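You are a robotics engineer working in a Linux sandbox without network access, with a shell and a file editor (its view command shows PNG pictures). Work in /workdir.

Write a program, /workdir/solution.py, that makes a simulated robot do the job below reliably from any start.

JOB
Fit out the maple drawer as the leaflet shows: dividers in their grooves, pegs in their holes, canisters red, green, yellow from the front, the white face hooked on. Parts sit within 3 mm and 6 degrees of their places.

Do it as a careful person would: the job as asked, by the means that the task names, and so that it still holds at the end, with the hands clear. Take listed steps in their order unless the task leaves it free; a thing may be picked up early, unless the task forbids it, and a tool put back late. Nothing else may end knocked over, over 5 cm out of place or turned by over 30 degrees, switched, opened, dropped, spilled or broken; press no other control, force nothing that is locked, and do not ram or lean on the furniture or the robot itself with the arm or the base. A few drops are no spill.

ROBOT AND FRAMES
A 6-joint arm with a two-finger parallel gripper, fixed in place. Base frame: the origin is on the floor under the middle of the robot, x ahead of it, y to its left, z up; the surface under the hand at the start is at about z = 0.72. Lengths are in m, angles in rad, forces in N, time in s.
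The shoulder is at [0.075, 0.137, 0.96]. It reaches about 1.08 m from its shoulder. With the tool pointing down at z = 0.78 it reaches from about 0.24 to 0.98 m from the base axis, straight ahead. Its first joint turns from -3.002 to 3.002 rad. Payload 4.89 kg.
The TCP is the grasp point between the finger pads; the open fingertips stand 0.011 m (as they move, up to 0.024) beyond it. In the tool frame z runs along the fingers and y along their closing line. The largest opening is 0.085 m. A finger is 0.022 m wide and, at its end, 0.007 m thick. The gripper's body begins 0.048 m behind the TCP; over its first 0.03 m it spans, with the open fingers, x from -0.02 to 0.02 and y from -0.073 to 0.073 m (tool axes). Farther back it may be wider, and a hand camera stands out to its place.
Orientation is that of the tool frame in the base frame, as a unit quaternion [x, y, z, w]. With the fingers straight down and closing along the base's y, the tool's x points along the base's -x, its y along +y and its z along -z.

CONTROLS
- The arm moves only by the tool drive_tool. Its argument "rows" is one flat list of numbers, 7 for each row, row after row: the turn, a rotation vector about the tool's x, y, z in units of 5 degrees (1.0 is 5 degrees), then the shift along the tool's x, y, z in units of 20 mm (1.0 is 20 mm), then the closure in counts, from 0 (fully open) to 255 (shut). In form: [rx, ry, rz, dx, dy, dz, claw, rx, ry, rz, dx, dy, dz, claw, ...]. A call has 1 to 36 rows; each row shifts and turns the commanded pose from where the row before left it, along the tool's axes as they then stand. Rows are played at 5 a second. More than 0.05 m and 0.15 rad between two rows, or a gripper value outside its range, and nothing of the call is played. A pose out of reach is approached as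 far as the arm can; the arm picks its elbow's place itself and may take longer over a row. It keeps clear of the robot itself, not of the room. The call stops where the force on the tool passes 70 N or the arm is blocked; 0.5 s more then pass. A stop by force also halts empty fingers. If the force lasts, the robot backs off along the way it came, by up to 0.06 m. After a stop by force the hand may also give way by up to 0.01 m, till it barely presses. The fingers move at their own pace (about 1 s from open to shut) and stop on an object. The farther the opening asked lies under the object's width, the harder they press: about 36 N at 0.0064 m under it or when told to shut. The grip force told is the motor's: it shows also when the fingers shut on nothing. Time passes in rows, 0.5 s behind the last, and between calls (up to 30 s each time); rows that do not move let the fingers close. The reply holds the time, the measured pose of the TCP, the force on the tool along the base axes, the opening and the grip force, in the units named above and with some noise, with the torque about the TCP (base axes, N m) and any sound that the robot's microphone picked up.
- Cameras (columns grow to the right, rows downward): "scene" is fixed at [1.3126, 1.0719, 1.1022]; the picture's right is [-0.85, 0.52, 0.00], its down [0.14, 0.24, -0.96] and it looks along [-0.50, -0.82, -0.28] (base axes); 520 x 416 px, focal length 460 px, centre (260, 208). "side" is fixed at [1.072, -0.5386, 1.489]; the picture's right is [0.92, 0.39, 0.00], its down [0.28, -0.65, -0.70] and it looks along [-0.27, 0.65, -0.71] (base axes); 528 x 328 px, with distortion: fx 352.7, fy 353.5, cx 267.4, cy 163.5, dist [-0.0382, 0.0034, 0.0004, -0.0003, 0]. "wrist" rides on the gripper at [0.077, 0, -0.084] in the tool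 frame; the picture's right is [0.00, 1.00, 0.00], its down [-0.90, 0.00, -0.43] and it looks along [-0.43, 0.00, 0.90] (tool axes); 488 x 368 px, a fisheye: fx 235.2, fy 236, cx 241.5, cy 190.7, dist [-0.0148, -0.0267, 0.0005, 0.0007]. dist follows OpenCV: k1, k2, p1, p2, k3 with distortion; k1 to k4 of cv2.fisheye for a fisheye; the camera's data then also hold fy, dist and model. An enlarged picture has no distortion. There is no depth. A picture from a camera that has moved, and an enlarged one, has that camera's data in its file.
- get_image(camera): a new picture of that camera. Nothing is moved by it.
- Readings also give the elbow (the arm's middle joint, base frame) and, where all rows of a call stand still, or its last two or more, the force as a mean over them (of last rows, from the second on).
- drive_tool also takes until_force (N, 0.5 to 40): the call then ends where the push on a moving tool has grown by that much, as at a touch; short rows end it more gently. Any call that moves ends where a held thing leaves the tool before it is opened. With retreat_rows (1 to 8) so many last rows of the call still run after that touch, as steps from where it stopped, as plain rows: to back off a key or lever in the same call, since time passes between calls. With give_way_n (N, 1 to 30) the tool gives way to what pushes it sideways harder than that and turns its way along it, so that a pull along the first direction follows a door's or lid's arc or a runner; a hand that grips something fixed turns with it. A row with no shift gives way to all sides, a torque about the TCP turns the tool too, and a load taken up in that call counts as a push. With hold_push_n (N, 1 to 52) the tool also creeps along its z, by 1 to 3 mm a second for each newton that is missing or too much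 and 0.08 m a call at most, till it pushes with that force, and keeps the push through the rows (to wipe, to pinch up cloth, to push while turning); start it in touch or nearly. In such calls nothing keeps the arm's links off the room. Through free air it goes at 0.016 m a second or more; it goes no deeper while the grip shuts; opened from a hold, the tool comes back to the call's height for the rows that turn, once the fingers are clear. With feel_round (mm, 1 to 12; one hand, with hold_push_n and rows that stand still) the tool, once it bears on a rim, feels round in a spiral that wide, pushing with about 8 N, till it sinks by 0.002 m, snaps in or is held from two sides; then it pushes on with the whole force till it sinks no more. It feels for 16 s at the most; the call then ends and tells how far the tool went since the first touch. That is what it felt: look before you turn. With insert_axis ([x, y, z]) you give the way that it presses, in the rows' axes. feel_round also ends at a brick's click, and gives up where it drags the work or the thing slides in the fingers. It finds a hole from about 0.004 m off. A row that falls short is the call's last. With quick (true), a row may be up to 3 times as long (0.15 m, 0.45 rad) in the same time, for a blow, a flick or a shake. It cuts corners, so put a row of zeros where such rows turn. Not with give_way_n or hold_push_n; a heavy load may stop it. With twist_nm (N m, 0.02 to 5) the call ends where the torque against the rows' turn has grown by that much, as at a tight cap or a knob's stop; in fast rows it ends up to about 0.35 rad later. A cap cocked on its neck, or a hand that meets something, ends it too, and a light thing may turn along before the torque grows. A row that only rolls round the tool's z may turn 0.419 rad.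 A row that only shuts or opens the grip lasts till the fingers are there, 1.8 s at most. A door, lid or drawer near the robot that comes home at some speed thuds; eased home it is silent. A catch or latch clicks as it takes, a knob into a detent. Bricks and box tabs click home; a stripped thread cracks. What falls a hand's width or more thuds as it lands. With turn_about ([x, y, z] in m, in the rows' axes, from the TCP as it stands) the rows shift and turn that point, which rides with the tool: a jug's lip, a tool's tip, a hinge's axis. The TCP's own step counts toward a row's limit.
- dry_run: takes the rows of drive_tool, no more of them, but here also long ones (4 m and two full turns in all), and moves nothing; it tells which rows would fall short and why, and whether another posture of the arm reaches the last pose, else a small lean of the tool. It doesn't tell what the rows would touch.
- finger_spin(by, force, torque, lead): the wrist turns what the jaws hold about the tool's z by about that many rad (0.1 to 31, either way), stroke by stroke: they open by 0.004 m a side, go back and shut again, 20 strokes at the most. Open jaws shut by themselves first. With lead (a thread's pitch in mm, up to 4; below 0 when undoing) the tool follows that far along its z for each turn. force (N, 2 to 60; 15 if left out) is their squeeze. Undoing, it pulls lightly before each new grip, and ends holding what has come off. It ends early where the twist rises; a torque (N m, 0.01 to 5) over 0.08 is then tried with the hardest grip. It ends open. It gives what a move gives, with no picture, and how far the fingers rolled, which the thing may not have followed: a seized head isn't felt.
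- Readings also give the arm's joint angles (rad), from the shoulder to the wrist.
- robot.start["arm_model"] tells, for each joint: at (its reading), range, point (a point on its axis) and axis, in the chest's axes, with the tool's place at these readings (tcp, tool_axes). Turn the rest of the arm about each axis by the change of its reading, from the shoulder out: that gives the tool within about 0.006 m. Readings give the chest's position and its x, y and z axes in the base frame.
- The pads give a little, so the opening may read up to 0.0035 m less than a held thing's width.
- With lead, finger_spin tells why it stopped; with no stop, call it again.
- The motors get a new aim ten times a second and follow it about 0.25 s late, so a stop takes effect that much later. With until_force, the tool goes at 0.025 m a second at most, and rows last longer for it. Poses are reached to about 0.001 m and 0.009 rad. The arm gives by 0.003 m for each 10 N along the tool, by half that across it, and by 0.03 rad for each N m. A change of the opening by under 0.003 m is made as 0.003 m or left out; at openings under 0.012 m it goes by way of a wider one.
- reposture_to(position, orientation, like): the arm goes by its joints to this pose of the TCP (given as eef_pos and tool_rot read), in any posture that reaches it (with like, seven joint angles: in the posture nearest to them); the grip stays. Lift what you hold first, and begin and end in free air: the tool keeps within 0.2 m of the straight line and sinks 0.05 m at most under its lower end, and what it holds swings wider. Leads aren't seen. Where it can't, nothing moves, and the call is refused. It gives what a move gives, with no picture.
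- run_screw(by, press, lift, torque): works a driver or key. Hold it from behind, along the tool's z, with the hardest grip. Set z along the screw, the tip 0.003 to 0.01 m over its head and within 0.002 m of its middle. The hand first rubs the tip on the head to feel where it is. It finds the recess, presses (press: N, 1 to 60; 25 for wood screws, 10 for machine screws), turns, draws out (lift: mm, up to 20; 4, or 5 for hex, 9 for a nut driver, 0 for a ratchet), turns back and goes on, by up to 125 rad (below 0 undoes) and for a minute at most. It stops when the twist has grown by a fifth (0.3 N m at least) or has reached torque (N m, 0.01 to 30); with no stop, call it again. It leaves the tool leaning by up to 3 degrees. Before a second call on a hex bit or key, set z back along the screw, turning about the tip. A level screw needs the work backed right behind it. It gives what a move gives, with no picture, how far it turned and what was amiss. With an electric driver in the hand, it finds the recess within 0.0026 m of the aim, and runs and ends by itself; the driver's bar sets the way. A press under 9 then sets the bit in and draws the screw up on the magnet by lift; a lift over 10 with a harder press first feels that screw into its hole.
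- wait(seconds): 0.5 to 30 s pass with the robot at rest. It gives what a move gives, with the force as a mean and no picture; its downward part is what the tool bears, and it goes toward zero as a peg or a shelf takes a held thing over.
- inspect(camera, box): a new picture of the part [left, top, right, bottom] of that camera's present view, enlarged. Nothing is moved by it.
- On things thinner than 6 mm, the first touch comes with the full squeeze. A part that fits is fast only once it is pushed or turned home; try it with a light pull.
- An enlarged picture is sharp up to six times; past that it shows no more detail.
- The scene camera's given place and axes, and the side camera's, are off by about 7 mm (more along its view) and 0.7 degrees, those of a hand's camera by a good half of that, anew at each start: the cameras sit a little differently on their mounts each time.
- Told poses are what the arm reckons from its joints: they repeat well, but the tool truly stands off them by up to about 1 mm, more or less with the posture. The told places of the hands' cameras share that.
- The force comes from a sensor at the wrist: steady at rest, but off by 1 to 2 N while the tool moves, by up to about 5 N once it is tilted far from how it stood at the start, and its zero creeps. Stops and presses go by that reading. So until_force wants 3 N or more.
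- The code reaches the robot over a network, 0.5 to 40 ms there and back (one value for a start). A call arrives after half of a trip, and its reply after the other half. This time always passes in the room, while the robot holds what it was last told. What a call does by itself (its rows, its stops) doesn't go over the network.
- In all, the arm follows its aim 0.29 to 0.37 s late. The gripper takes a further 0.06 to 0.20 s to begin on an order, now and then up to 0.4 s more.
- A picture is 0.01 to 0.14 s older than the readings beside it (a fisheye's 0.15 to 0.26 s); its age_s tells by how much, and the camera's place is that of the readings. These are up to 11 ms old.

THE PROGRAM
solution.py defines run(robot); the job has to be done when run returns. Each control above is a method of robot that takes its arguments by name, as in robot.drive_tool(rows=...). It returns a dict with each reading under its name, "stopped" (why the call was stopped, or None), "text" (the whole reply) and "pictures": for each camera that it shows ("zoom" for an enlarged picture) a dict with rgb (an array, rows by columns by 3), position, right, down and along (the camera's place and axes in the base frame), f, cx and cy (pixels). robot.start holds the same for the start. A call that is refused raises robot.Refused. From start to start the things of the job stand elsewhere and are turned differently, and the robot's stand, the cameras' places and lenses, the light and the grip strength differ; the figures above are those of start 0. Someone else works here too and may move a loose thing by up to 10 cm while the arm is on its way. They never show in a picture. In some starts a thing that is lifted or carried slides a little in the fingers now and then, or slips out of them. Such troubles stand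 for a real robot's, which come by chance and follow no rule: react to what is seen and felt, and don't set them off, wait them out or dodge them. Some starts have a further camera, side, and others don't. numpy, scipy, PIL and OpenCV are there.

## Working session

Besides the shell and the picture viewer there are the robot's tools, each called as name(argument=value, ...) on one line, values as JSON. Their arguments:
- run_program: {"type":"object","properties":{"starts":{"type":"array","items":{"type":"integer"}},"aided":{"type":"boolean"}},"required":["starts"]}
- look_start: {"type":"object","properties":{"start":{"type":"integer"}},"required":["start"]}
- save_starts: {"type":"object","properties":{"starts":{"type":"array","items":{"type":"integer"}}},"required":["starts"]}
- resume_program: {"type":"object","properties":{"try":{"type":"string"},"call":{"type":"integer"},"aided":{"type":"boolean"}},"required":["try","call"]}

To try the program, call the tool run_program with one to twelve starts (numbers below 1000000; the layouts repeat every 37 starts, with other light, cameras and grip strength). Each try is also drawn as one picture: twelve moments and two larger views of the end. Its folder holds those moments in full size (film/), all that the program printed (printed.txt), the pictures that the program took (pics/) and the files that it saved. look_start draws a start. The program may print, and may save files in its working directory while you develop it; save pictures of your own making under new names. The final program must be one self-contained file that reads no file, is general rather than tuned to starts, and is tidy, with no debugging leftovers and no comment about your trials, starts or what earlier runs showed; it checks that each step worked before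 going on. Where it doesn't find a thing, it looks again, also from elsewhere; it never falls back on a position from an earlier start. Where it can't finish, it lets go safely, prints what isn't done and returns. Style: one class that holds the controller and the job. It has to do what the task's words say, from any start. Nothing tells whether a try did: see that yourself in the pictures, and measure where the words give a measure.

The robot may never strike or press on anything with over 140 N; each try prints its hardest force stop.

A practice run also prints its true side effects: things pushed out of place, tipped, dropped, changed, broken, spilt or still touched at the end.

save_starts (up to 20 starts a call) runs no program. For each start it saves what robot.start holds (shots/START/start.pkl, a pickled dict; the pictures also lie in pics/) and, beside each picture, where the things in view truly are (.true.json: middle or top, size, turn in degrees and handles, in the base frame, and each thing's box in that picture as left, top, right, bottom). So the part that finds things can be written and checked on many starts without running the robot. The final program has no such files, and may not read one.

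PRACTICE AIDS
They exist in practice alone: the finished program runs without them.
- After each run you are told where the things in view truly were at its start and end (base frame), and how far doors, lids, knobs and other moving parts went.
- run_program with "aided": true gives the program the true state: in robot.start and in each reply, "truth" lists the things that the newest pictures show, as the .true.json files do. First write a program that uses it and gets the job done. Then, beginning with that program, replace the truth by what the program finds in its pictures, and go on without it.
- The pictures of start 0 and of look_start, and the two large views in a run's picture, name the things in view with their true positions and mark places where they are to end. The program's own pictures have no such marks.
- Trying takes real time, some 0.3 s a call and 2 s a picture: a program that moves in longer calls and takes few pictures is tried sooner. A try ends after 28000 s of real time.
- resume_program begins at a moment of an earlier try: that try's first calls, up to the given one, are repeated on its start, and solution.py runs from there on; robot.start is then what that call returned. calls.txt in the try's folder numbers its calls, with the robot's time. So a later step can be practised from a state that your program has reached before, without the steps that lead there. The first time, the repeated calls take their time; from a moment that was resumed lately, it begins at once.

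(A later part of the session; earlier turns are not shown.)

View /workdir/view/a.png

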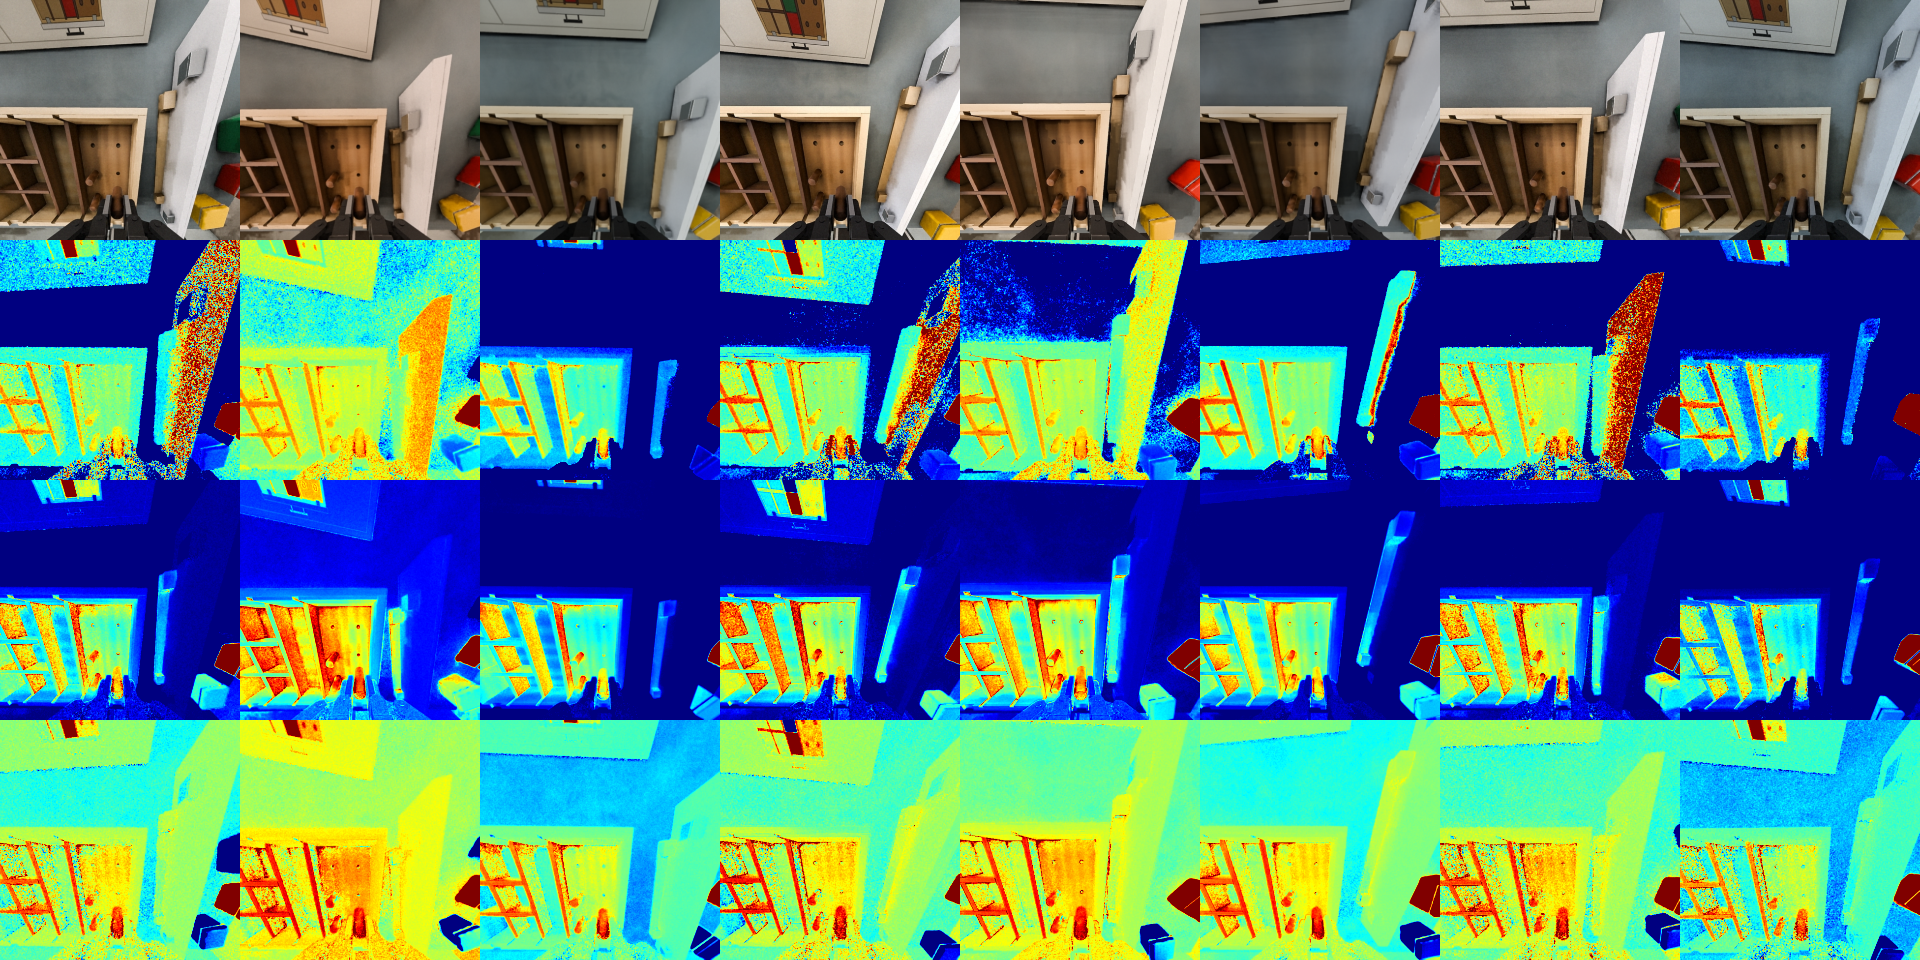

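```bash
cd /workdir && ls && wc -l src/*.py && cat src/a_geometry.py
```

```text
build.py
dev.py
devlib.py
dr_all.py
drawers.pkl
efit.py
f2.py
f3.py
f4.py
fit_drawer.py
fit_rest.py
lay.py
lg.sh
lib0.py
mont.py
ov.py
pics
plan1.py
plan2.py
plan_test.py
reach.py
runs
shots
solution.py
src
src_v1
src_v2
st.py
start0
t1.py
t10.py
t11.py
t2.py
t3.py
t4.py
t5.py
t6.py
t7.py
t8.py
t9.py
tab.py
tab2.py
view
  513 src/a_geometry.py
  900 src/b_class.py
   69 src/z_dev.py
 1482 total
"""Fits out the maple drawer: dividers, pegs, canisters and the white face.

Lengths are in mm and angles in degrees, except where the robot is spoken to.
A pose is a 4 x 4 matrix. A thing's own frame lies in the middle of its foot,
with x along its length and z up.
"""
from itertools import islice, product
from types import SimpleNamespace

import cv2
import numpy as np
from scipy.optimize import least_squares
from scipy.spatial.transform import Rotation

inv = np.linalg.inv

TABLE = 720.0
DOWN = np.diag([-1.0, 1.0, -1.0, 1.0])

# The drawer. Its x points to the front and its y to the peg board.
RIM, FLOOR, BOARD = 78.0, 8.0, 20.0
LONG_GROOVES = (-92.65, -26.55, 36.35)
SHORT_GROOVES = (-34.0, 34.0)
HOLES = tuple(product((-62.0, 0.0, 62.0), (123.0, 69.0)))
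HOOKS = (-122.0, 122.0)
CANISTER_PLACES = {"red": 66.0, "green": 0.0, "yellow": -66.0}


def frame(x=0.0, y=0.0, z=0.0, yaw=0.0, pitch=0.0, roll=0.0):
    pose = np.eye(4)
    pose[:3, :3] = Rotation.from_euler("ZYX", [yaw, pitch, roll], degrees=True).as_matrix()
    pose[:3, 3] = x, y, z
    return pose


def rigid(position, axes):
    pose = np.eye(4)
    pose[:3, :3] = Rotation.from_matrix(axes).as_matrix()
    pose[:3, 3] = position
    return pose


def twist(change):
    """The pose of a shift and a rotation vector in rad."""
    return rigid(change[:3], Rotation.from_rotvec(change[3:]).as_matrix())


def shifted(pose, x=0.0, y=0.0, z=0.0):
    """The pose moved along the base axes."""
    return frame(x, y, z) @ pose


def carried(pose, points):
    return np.asarray(points, float) @ pose[:3, :3].T + pose[:3, 3]


def heading(pose):
    return float(np.degrees(np.arctan2(pose[1, 0], pose[0, 0])))


def levelled(pose):
    return frame(*pose[:3, 3], yaw=heading(pose))


def apart(one, other):
    """Distance and angle between two poses."""
    turn = Rotation.from_matrix(one[:3, :3].T @ other[:3, :3]).magnitude()
    return float(np.linalg.norm(one[:3, 3] - other[:3, 3])), float(np.degrees(turn))


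def between(start, end, count):
    """So many evenly spaced poses after the start, the last of them the end."""
    turn = Rotation.from_matrix(start[:3, :3].T @ end[:3, :3]).as_rotvec()
    return [rigid((1 - share) * start[:3, 3] + share * end[:3, 3],
                  start[:3, :3] @ Rotation.from_rotvec(share * turn).as_matrix())
            for share in np.arange(1, count + 1) / count]


def ramp(value, low, high):
    return np.clip((value - low) / (high - low), 0.0, 1.0)


def chain(points, closed=False):
    points = [np.array(point, float) for point in points]
    return list(zip(points, points[1:] + points[:closed]))


def rectangle(x0, x1, y0, y1, z):
    return chain([(x0, y0, z), (x1, y0, z), (x1, y1, z), (x0, y1, z)], closed=True)


def ring(x, y, z, radius, count=12):
    return [(x + radius * np.cos(angle), y + radius * np.sin(angle), z)
            for angle in np.arange(count) * 2 * np.pi / count]


def lattice(*ranges):
    return list(product(*(np.linspace(*span) for span in ranges)))


def corners(box):
    return list(product(*zip(*box)))


def shape(colour, borders=(), creases=(), cloud=(), boxes=(), marks=None, patches=(), moat=()):
    """The model of a thing.

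    borders: edges that have the thing's colour to their left, seen from above.
    creases: edges about whose sides nothing is known.
    cloud:   points whose convex hull gives the silhouette.
    boxes:   solid parts, which hide what lies behind them.
    marks:   level edges by which it is searched for; the borders if left out.
    patches, moat: points that have its colour, and points that don't.
    """
    def array(items, *form):
        return np.array(list(items), float).reshape(-1, *form)

    return SimpleNamespace(
        colour=colour, borders=array(borders, 2, 3), creases=array(creases, 2, 3),
        cloud=array(cloud, 3), boxes=array(boxes, 2, 3),
        marks=array(borders if marks is None else marks, 2, 3),
        patches=array(patches, 3), moat=array(moat, 3))


def drawer_shape():
    half = 4.6

    def groove(at, wall, depth, along):
        ends = [(wall, at - along), (wall + depth, at - along), (wall + depth, at + along), (wall, at + along)]
        return [(x, y, RIM) for x, y in ends]

    back = [point for y in LONG_GROOVES[::-1] for point in groove(y, -100, -4, -half)]
    side = [(x, y, z) for at in SHORT_GROOVES for y, x, z in groove(at, -150, -4, half)]
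    front = [point for y in LONG_GROOVES for point in groove(y, 100, 4, half)]
    outer = [(112, -133), (112, -162), (-112, -162), (-112, 162), (112, 162), (112, 133), (100, 133),
             (100, 150), (-100, 150)]
    frame_top = [(x, y, RIM) for x, y in outer] + back + [(-100, -150, RIM)] + side
    frame_top += [(100, -150, RIM), (100, -133, RIM)]
    front_top = [(112, 111, RIM), (112, -111, RIM), (100, -111, RIM)] + front + [(100, 111, RIM)]
    holes = [edge for x, y in HOLES for edge in chain(ring(x, y, BOARD, 4.35)[::-1], closed=True)]
    creases = [((-100, 41.9, BOARD), (100, 41.9, BOARD))]
    for sign in (-half, half):
        creases += [((x, y + sign, RIM), (x, y + sign, FLOOR)) for x in (-100, 100) for y in LONG_GROOVES]
        creases += [((x + sign, -150, RIM), (x + sign, -150, FLOOR)) for x in SHORT_GROOVES]
    boxes = [((-112, -162, 0), (-104, 162, RIM)), ((104, -111, 0), (112, 111, RIM)),
             ((104, -162, 0), (112, 162, RIM - 6)), ((-112, -162, 0), (112, -154, RIM)),
             ((-112, 150, 0), (112, 162, RIM)), ((-112, 41.9, 0), (112, 162, BOARD))]
    cuts = [-150] + [y + sign for y in LONG_GROOVES for sign in (-half, half)] + [150]
    for low, high in zip(cuts[::2], cuts[1::2]):
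        boxes += [((-112, low, 0), (-100, high, RIM)), ((100, max(low, -111), 0), (112, min(high, 111), RIM))]
    cuts = [-112] + [x + sign for x in SHORT_GROOVES for sign in (-half, half)] + [112]
    boxes += [((low, -162, 0), (high, -150, RIM)) for low, high in zip(cuts[::2], cuts[1::2])]
    rim = rectangle(-112, 112, -162, 162, RIM) + rectangle(-100, 100, -150, 150, RIM)
    return shape("maple", borders=chain(frame_top[::-1], True) + chain(front_top[::-1], True) + holes,
                 creases=creases, boxes=boxes, marks=rim + holes,
                 patches=lattice((-106, 106, 2), (-156, 156, 9), (RIM, RIM, 1)))


def divider_shape(length, notches=()):
    box = ((-length / 2, -4, 0), (length / 2, 4, 45))
    cuts = [((x + side, -4, 45), (x + side, 4, 45)) for x in notches for side in (-4.6, 4.6)]
    ends = [((x, -4, 45), (x, 4, 45)) for x in (-length / 2, length / 2)]
    return shape("walnut", creases=cuts + ends, cloud=corners(box), boxes=[box],
                 marks=rectangle(-length / 2, length / 2, -4, 4, 45),
                 patches=lattice((4 - length / 2, length / 2 - 4, 12), (0, 0, 1), (45, 45, 1)),
                 moat=lattice((-length / 2 - 8, length / 2 + 8, 2), (-2, 2, 2), (45, 45, 1)))


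def peg_shape():
    top = ring(0, 0, 66, 6.6, 16)
    return shape("walnut", creases=chain(top, closed=True), boxes=[((-4, -4, 11), (4, 4, 65))],
                 cloud=ring(0, 0, 11.2, 7.9, 32) + ring(0, 0, 63, 7.9, 32) + ring(0, 0, 66, 6.6, 32),
                 marks=chain(ring(0, 0, 66, 7.0, 12), closed=True),
                 patches=ring(0, 0, 66, 4, 4) + [(0, 0, 30), (0, 0, 48)])


def canister_shape(colour):
    radius = 5.7
    ball = [point for lift in (-90, -60, -30, 0, 30, 60, 90)
            for point in ring(0, 0, radius * np.sin(np.radians(lift)), radius * np.cos(np.radians(lift)))]
    core = corners(((radius - 32, radius - 26, radius), (32 - radius, 26 - radius, 68 - radius)))
    return shape(colour, cloud=[np.add(a, b) for a in core for b in ball],
                 boxes=[((-30, -24, 2), (30, 24, 66))], marks=rectangle(-31, 31, -25, 25, 67),
                 patches=lattice((-27, 27, 3), (-21, 21, 3), (68, 68, 1)) + lattice((-24, 24, 2), (-18, 18, 2), (8, 8, 1)))


def face_shape():
    """The hooks are on its -y side."""
    board = ((-170, -9, 0), (170, 9, 90))
    hooks = [edge for x in HOOKS
             for edge in chain([(x - 10, -9, 72.5), (x - 10, -25.5, 72.5), (x + 10, -25.5, 72.5), (x + 10, -9, 72.5)])]
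    top = rectangle(-170, 170, -9, 9, 90)
    return shape("white", creases=top + hooks, cloud=corners(board), marks=top + hooks,
                 boxes=[board] + [((x - 10, -25.5, 60), (x + 10, -9, 72.5)) for x in HOOKS],
                 patches=lattice((-165, 165, 12), (-5, 5, 2), (90, 90, 1)),
                 moat=lattice((-178, 178, 2), (-5, 5, 3), (90, 90, 1)))


def leaflet_shape():
    """It leans back to its -x side and is wide along its y."""
    panel = [(-56.5, -210, 263), (96.5, -210, 2), (96.5, 210, 2), (-56.5, 210, 263)]
    return shape("white", borders=chain(panel, closed=True), marks=[panel[1:3], panel[::3]],
                 patches=[(x, y, z) for x, z in ((-52, 258), (92, 8)) for y in np.linspace(-203, 203, 8)],
                 moat=[(x, y, z) for x, z in ((-52, 258), (92, 8)) for y in (-220, 220)])


def joined(members, *extra_marks):
    """One model to search for, of several (shape, pose) that stand together."""
    return shape(members[0][0].colour,
                 marks=[edge for model, pose in members for edge in carried(pose, model.marks)] + list(extra_marks),
                 patches=[point for model, pose in members for point in carried(pose, model.patches)],
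                 moat=[point for model, pose in members for point in carried(pose, model.moat)])


def hand_boxes(opening):
    """The gripper's solid parts in the tool frame."""
    tip, inner = fingertip(opening), opening / 2
    boxes = [((-22, -75, -100), (22, 75, -44))]
    for near, far in (((-12, inner - 1.0, tip - 39), (12, inner + 17, tip + 1)),
                      ((-21, min(inner - 2.5, 20), -60), (21, 75, tip - 33))):
        boxes += [(near, far), ((near[0], -far[1], near[2]), (far[0], -near[1], far[2]))]
    return np.array(boxes, float)


def fingertip(opening):
    """How far the fingertips stand beyond the TCP."""
    return float(np.interp(opening, (16, 35, 52, 64, 85), (24, 23, 20.4, 17.6, 10.5)))


def hidden(eye, points, boxes):
    """Which of the points lie behind one of the boxes."""
    rays = (points - eye)[:, None]
    rays = np.where(abs(rays) < 1e-9, 1e-9, rays)
    one, other = (boxes[:, 0] + 0.2 - eye) / rays, (boxes[:, 1] - 0.2 - eye) / rays
    enter, leave = np.minimum(one, other).max(2), np.maximum(one, other).min(2)
    return ((enter < leave) & (enter < 1) & (leave > 0)).any(1)


def pixels(view, points):
    """Where points of the camera's frame show in its picture."""
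    return points[..., :2] / np.maximum(points[..., 2:], 1.0) * view.focal + view.centre


def sample(image, places):
    places = places.astype(np.float32)
    return cv2.remap(image, places[..., 0], places[..., 1], cv2.INTER_LINEAR, borderMode=cv2.BORDER_REPLICATE)


def likeness(colour, rgb):
    """A measure that is higher on a thing of that colour than on what is round it."""
    red, green, blue = np.moveaxis(rgb + 4.0, -1, 0)
    if colour in ("walnut", "red"):
        return (red - green) / (red + green)
    if colour == "green":
        return (green - red) / (red + green)
    if colour == "yellow":
        return (green - blue) / (green + blue)
    return np.log(blue if colour == "white" else red + green) / 2


def coloured(colour, rgb):
    """How well each pixel has that colour, from 0 to 1."""
    warm, yellow = likeness("red", rgb), likeness("yellow", rgb)
    if colour == "walnut":
        return ramp(warm, 0.10, 0.17) * ramp(warm, 0.5, 0.4)
    if colour == "red":
        return ramp(warm, 0.30, 0.45)
    if colour == "green":
        return ramp(warm, -0.12, -0.22)
    if colour == "yellow":
        return ramp(yellow, 0.20, 0.32) * ramp(warm, 0.26, 0.18)
    bright = rgb.sum(-1) / np.median(rgb.sum(-1))
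    if colour == "maple":
        return ramp(yellow, 0.02, 0.06) * ramp(bright, 0.9, 1.2)
    return ramp(abs(warm) + abs(yellow), 0.18, 0.10) * ramp(bright, 1.1, 1.4)


def scan(view, model, around, reach, turns, count=3):
    """The likeliest poses of an upright thing within reach of a pose, best first.

    The picture is redrawn from above at each height of the model; the model is
    then laid over it at every place and turn, first coarsely and then finely.
    """
    step, stride, bins = 1.25, 3, 8
    spacing = max(3.0, np.linalg.norm(np.diff(model.marks, axis=1), axis=2).sum() / 150)
    points, normals = [], []
    for start, end in model.marks:
        length = np.linalg.norm(end - start)
        number = max(round(length / spacing), 3 if length > 6 else 1)
        points += [start + (end - start) * (k + 0.5) / number for k in range(number)]
        normals += [np.arctan2(*(end - start)[1::-1]) + np.pi / 2] * number
    groups = [np.array(points), model.patches, model.moat]
    radius = max(np.hypot(*group[:, :2].T).max() for group in groups if len(group))
    span, rim = int(reach / step), int(radius / step) + 2 * stride + 2
    axis = np.arange(-span - rim, span + rim + 1) * step
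    to_camera, centre = inv(view.camera), around[:3, 3]
    tone = coloured(model.colour, view.image).astype(np.float32)
    layers = {}
    for height in np.unique(np.concatenate(groups)[:, 2]):
        grid = np.stack(np.broadcast_arrays(axis[None], axis[:, None], height), -1) + centre
        places = pixels(view, carried(to_camera, grid))
        seen = ((places > 2) & (places < np.array(view.image.shape[1::-1]) - 3)).all(-1)
        layers[height, "tone"] = [sample(tone, places) * seen] * 2
        if height in groups[0][:, 2]:
            flat = cv2.GaussianBlur(np.log(sample(view.image, places) + 12.0), (0, 0), 0.7)
            across, along = (cv2.Sobel(flat, cv2.CV_32F, *order) / 8 for order in ((1, 0), (0, 1)))
            total = (across ** 2 + along ** 2).sum(-1) + 1e-9
            for k in range(bins):
                energy = ((across * np.cos(k * np.pi / bins) + along * np.sin(k * np.pi / bins)) ** 2).sum(-1)
                edge = (np.tanh(np.sqrt(energy) / 0.08) * (energy / total) ** 4 * seen).astype(np.float32)
                layers[height, k] = [edge, cv2.dilate(edge, np.ones((stride, stride), np.uint8))]

    def scores(yaw, column, row, half, pace):
        turned, means = frame(yaw=yaw), []
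        kinds = np.round((np.array(normals) + np.radians(yaw)) * bins / np.pi).astype(int) % bins
        for group, keys in zip(groups, (kinds, ["tone"] * len(groups[1]), ["tone"] * len(groups[2]))):
            total = 0.0
            for (x, y, _), height, key in zip(np.round(carried(turned, group) / step).astype(int), group[:, 2], keys):
                x, y = x + column + span + rim, y + row + span + rim
                total = total + layers[height, key][pace > 1][y - half:y + half + 1:pace, x - half:x + half + 1:pace]
            means.append(total / max(len(group), 1))
        return means[0] * (0.15 + 0.85 * means[1]) * (1 - 0.4 * means[2])

    pitch = min(np.degrees(stride * step / radius), 8.0)
    yaws = heading(around) + np.linspace(-turns, turns, 2 * int(np.ceil(turns / pitch)) + 1)
    coarse = np.array([scores(yaw, 0, 0, span, stride) for yaw in yaws])
    found = []
    for _ in range(count):
        k, row, column = np.unravel_index(coarse.argmax(), coarse.shape)
        others = abs((yaws - yaws[k] + 180) % 360 - 180) < 30
        coarse[others, max(row - 3, 0):row + 4, max(column - 3, 0):column + 4] = 0
        row, column = row * stride - span, column * stride - span
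        near = yaws[k] + np.linspace(-pitch, pitch, 7 if turns else 1) * bool(turns)
        fine = np.array([scores(yaw, column, row, stride + 1, 1) for yaw in near])
        k, down, right = np.unravel_index(fine.argmax(), fine.shape)
        offset = (np.array([column + right, row + down]) - stride - 1) * step
        found.append((float(fine.max()), frame(*(centre[:2] + offset), centre[2], near[k])))
    return sorted(found, key=lambda item: -item[0])


def match(view, model, pose, reach, blockers):
    """Looks for a model's edges in a picture, within reach of where the pose puts them."""
    placed = inv(view.camera) @ pose
    outline = np.zeros((0, 2, 3))
    if len(model.cloud):
        flat = pixels(view, carried(placed, model.cloud)).astype(np.float32)
        hull = model.cloud[cv2.convexHull(flat, clockwise=True, returnPoints=False)[:, 0]]
        outline = np.stack([hull, np.roll(hull, -1, 0)], 1)
    edges = np.concatenate([outline, model.borders, model.creases])
    sided = np.arange(len(edges)) < len(outline) + len(model.borders)
    lengths = np.linalg.norm(np.diff(pixels(view, carried(placed, edges)), axis=1)[:, 0], axis=1)
    counts = np.clip(np.round(lengths / 5), 1, 120).astype(int)
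    owner = np.repeat(np.arange(len(edges)), counts)
    shares = np.concatenate([(np.arange(count) + 0.5) / count for count in counts])
    run = edges[owner, 1] - edges[owner, 0]
    points = edges[owner, 0] + shares[:, None] * run
    seen = carried(placed, points)
    places = pixels(view, seen)
    tangents = pixels(view, carried(placed, points + 1e-3 * run)) - places
    tangents /= np.linalg.norm(tangents, axis=1, keepdims=True) + 1e-12
    keep = (places > 4).all(1) & (places < np.array(view.image.shape[1::-1]) - 5).all(1) & (seen[:, 2] > 20)
    for boxes, where in [(model.boxes, pose), (hand_boxes(view.opening), view.tool), *blockers]:
        local = inv(where)
        keep[keep] = ~hidden(carried(local, view.camera[:3, 3]), carried(local @ pose, points[keep]), boxes)
    if not keep.any():
        return None
    owner, points, seen, places, tangents = (item[keep] for item in (owner, points, seen, places, tangents))
    normals = np.stack([-tangents[:, 1], tangents[:, 0]], 1)
    scale = view.focal / seen[:, 2]
    width = np.maximum(reach * scale, 1.75)
    steps = np.arange(-int(2 * width.max()) - 5, int(2 * width.max()) + 6) * 0.5
    profile = sum(sample(view.image, (places + side * tangents)[:, None] + steps[:, None] * normals[:, None])
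                  for side in (-1.2, 0, 1.2)) / 3
    slope = np.linalg.norm(profile[:, 5:-3] - profile[:, 3:-5], axis=2) / (profile[:, 4:-4].mean(2) / 200 + 0.4)
    like = likeness(model.colour, profile)
    fitting = np.where(sided[owner, None], 0.1 + 0.9 * ramp(like[:, :-8] - like[:, 8:], 0.0, 0.03), 1.0)
    steps = steps[4:-4]
    peaks = (slope[:, 1:-1] >= slope[:, :-2]) & (slope[:, 1:-1] >= slope[:, 2:]) & (abs(steps[1:-1]) <= width[:, None])
    strength = (slope * fitting)[:, 1:-1] * peaks
    best = (np.sqrt(strength) * np.exp(-0.3 * (steps[1:-1] / width[:, None]) ** 2)).argmax(1)
    each = np.arange(len(best))
    before, top, after = (slope[each, best + k] for k in range(3))
    offsets = steps[best + 1] + 0.25 * np.clip((before - after) / np.minimum(before - 2 * top + after, -1e-6), -1, 1)
    pull = scale[:, None] * np.c_[normals, -(normals * seen[:, :2]).sum(1) / seen[:, 2]]
    return SimpleNamespace(
        points=points, seen=seen, places=places, pull=pull, offsets=offsets, width=width, scale=scale,
        trust=ramp(strength[each, best], 3.0, 15.0), sided=sided[owner],
        share=np.minimum(lengths[owner] / 5, 1.0) / np.sqrt(np.maximum(np.bincount(owner)[owner], 4) / 4))


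def fit(views, model, pose, spread, reaches=(4, 2, 1, 0.5, 0.5), blockers=(), pivot=None, lens_spread=None):
    """Refines a pose till the model's edges lie on those of the pictures.

    spread tells how far it may be off (mm and degrees), in the pivot's frame.
    With lens_spread, the error of the camera's mount is found with it.
    """
    pivot = pose if pivot is None else pivot
    spread = np.r_[spread, (0,) * 6 if lens_spread is None else lens_spread] * np.tile([1, 1, 1] + [np.pi / 180] * 3, 2)
    stiffness = 1 / np.maximum(spread, 1e-7) ** 2
    change, start, quality, found = np.zeros(12), inv(pivot) @ pose, 0.0, []
    for reach in reaches:
        pose, rows, found = pivot @ twist(change[:6]) @ start, [], []
        for view in views:
            view = SimpleNamespace(**{**vars(view), "camera": view.camera @ twist(change[6:])})
            hits = match(view, model, pose, reach, blockers)
            if hits is not None:
                pull = hits.pull @ (inv(view.camera) @ pivot)[:3, :3]
                lever = carried(inv(pivot) @ pose, hits.points) - change[:3]
                rows.append(np.c_[pull, np.cross(lever, pull), -hits.pull, -np.cross(hits.seen, hits.pull)])
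                found.append(hits)
        if not found:
            return SimpleNamespace(pose=pose, lens=np.eye(4), quality=0.0, hits=[])
        rows = np.concatenate(rows)
        offsets, width, scale, trust, share, sided = (
            np.concatenate([getattr(hits, name) for hits in found])
            for name in ("offsets", "width", "scale", "trust", "share", "sided"))
        noise, step = np.hypot(0.4, 0.05 * scale), np.zeros(12)
        for slack in (1.0, 0.6, 0.4, 0.3, 0.25, 0.25):
            miss = offsets - rows @ step
            weights = trust * share / noise ** 2 / (1 + (miss / np.maximum(slack * width, noise)) ** 2) ** 2
            step = np.linalg.solve(rows.T @ (rows * weights[:, None]) + np.diag(stiffness),
                                   rows.T @ (weights * offsets) - stiffness * change)
        change += step
        close = abs(offsets - rows @ step) < np.maximum(1.0, 0.3 * scale)
        quality = float((close * trust)[sided].mean()) if sided.any() else 0.0
    return SimpleNamespace(pose=pivot @ twist(change[:6]) @ start, lens=twist(change[6:]), quality=quality, hits=found)


def slide(views, model, pose, axis, span, blockers=()):
    """Moves a long thing along one of its axes till its ends agree with the pictures too."""
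    def support(offset):
        moved = pose @ frame(*(offset * np.eye(3)[axis]))
        found = [hits for view in views if (hits := match(view, model, moved, pace, blockers)) is not None]
        score = sum((hits.trust * hits.share * np.exp(-(hits.offsets / hits.width) ** 2)).sum() for hits in found)
        return score / (sum(hits.share.sum() for hits in found) + 1.0) - 0.01 * abs(offset) / span

    pace = span / 12
    return pose @ frame(*(max(np.linspace(-span, span, 25), key=support) * np.eye(3)[axis]))


def beads(start, end, radius):
    """Spheres (x, y, z, radius) that fill a rod."""
    count = int(np.linalg.norm(np.subtract(end, start)) / (0.6 * radius)) + 2
    return np.c_[np.linspace(start, end, count), np.full(count, radius)]


def moved_beads(pose, spheres):
    return np.c_[carried(pose, spheres[:, :3]), spheres[:, 3]]


def hand_beads(opening):
    tip, side = fingertip(opening), opening / 2
    rods = [((0, 0, -65), (0, 0, -90), 24), ((0, 0, -120), (0, 0, -242), 42),
            ((80, 0, -101), (80, 0, -101), 21), ((-42, 0, -102), (-42, 0, -102), 24)]
    for sign in (-1, 1):
        rods += [((x, sign * (side + 4), tip - 4), (x, sign * (side + 4), tip - 16), 4) for x in (-7, 0, 7)]
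        rods += [((x, sign * (side + 7), tip - 22), (x, sign * (side + 7), tip - 40), 7) for x in (-5, 5)]
        rods += [((0, sign * (side + 12), tip - 52), (0, sign * 52, -80), 20)]
    tips = [(x, sign * (side + y), tip, 0) for x, sign, y in product((-11, 11), (-1, 1), (0, 7))]
    return np.concatenate([beads(*rod) for rod in rods] + [tips])


def box_beads(box):
    """Spheres that cover a box's faces."""
    low, high = np.array(box, float)
    points = np.array(lattice(*((a, b, int((b - a) / 12) + 2) for a, b in zip(low, high))))
    points = points[((points == low) | (points == high)).any(1)]
    return np.c_[points, np.zeros(len(points))]


def arm_beads(base, tool):
    """Spheres that fill the arm's links with the tool at a pose; None if it can't get there."""
    upper, fore, offset, up = 425.0, 392.0, 133.5, np.array([0.0, 0.0, 1.0])
    wrist = tool[:3, 3] - 242 * tool[:3, 2] - base
    radius = np.hypot(*wrist[:2])
    if radius < offset + 40:
        return None
    swing = np.arctan2(wrist[1], wrist[0]) - np.arcsin(offset / radius)
    ahead, left = np.array([np.cos(swing), np.sin(swing), 0]), np.array([-np.sin(swing), np.cos(swing), 0])
    link = np.cross(tool[:3, 2], left)
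    if np.linalg.norm(link) < 0.3:
        return None
    link /= np.linalg.norm(link)
    end = wrist - 100 * link - offset * left
    span = np.linalg.norm(end)
    if not 160 < span < upper + fore - 3 or link @ tool[:3, 0] > np.cos(np.radians(10)):
        return None
    rise = np.arctan2(end[2], end @ ahead) + np.arccos((upper ** 2 + span ** 2 - fore ** 2) / (2 * upper * span))
    elbow = upper * (np.cos(rise) * ahead + np.sin(rise) * up)
    rods = [(138 * left, elbow + 138 * left, 52), (elbow + 150 * left, elbow, 60), (elbow, end, 42),
            (end - 15 * left, end + offset * left, 45), (end + offset * left, wrist, 45)]
    return np.concatenate([beads(base + start, base + stop, size) for start, stop, size in rods])


def clearances(points, obstacles):
    """How far each point is from the nearest of the (box, pose) pairs; below zero inside one."""
    boxes, poses = (np.array(column, float) for column in zip(*obstacles))
    local = (points - poses[:, None, :3, 3]) @ poses[:, :3, :3]
    x, y, z = np.moveaxis(np.maximum(boxes[:, :1] - local, local - boxes[:, 1:]), -1, 0)
    outside = np.sqrt(np.maximum(x, 0) ** 2 + np.maximum(y, 0) ** 2 + np.maximum(z, 0) ** 2)
    return (outside + np.minimum(np.maximum(np.maximum(x, y), z), 0)).min(0)


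def gap(spheres, obstacles):
    """The least distance between spheres and (box, pose) pairs."""
    if not obstacles:
        return 1000.0
    return float((clearances(spheres[:, :3], obstacles) - spheres[:, 3]).min())


def grip_at(x, z, tilt=0.0, yaw=0.0):
    """A tool pose in a thing's frame; a positive tilt leans the wrist to the camera's side."""
    return frame(yaw=yaw) @ frame(x, 0, z, pitch=-tilt) @ DOWN
```

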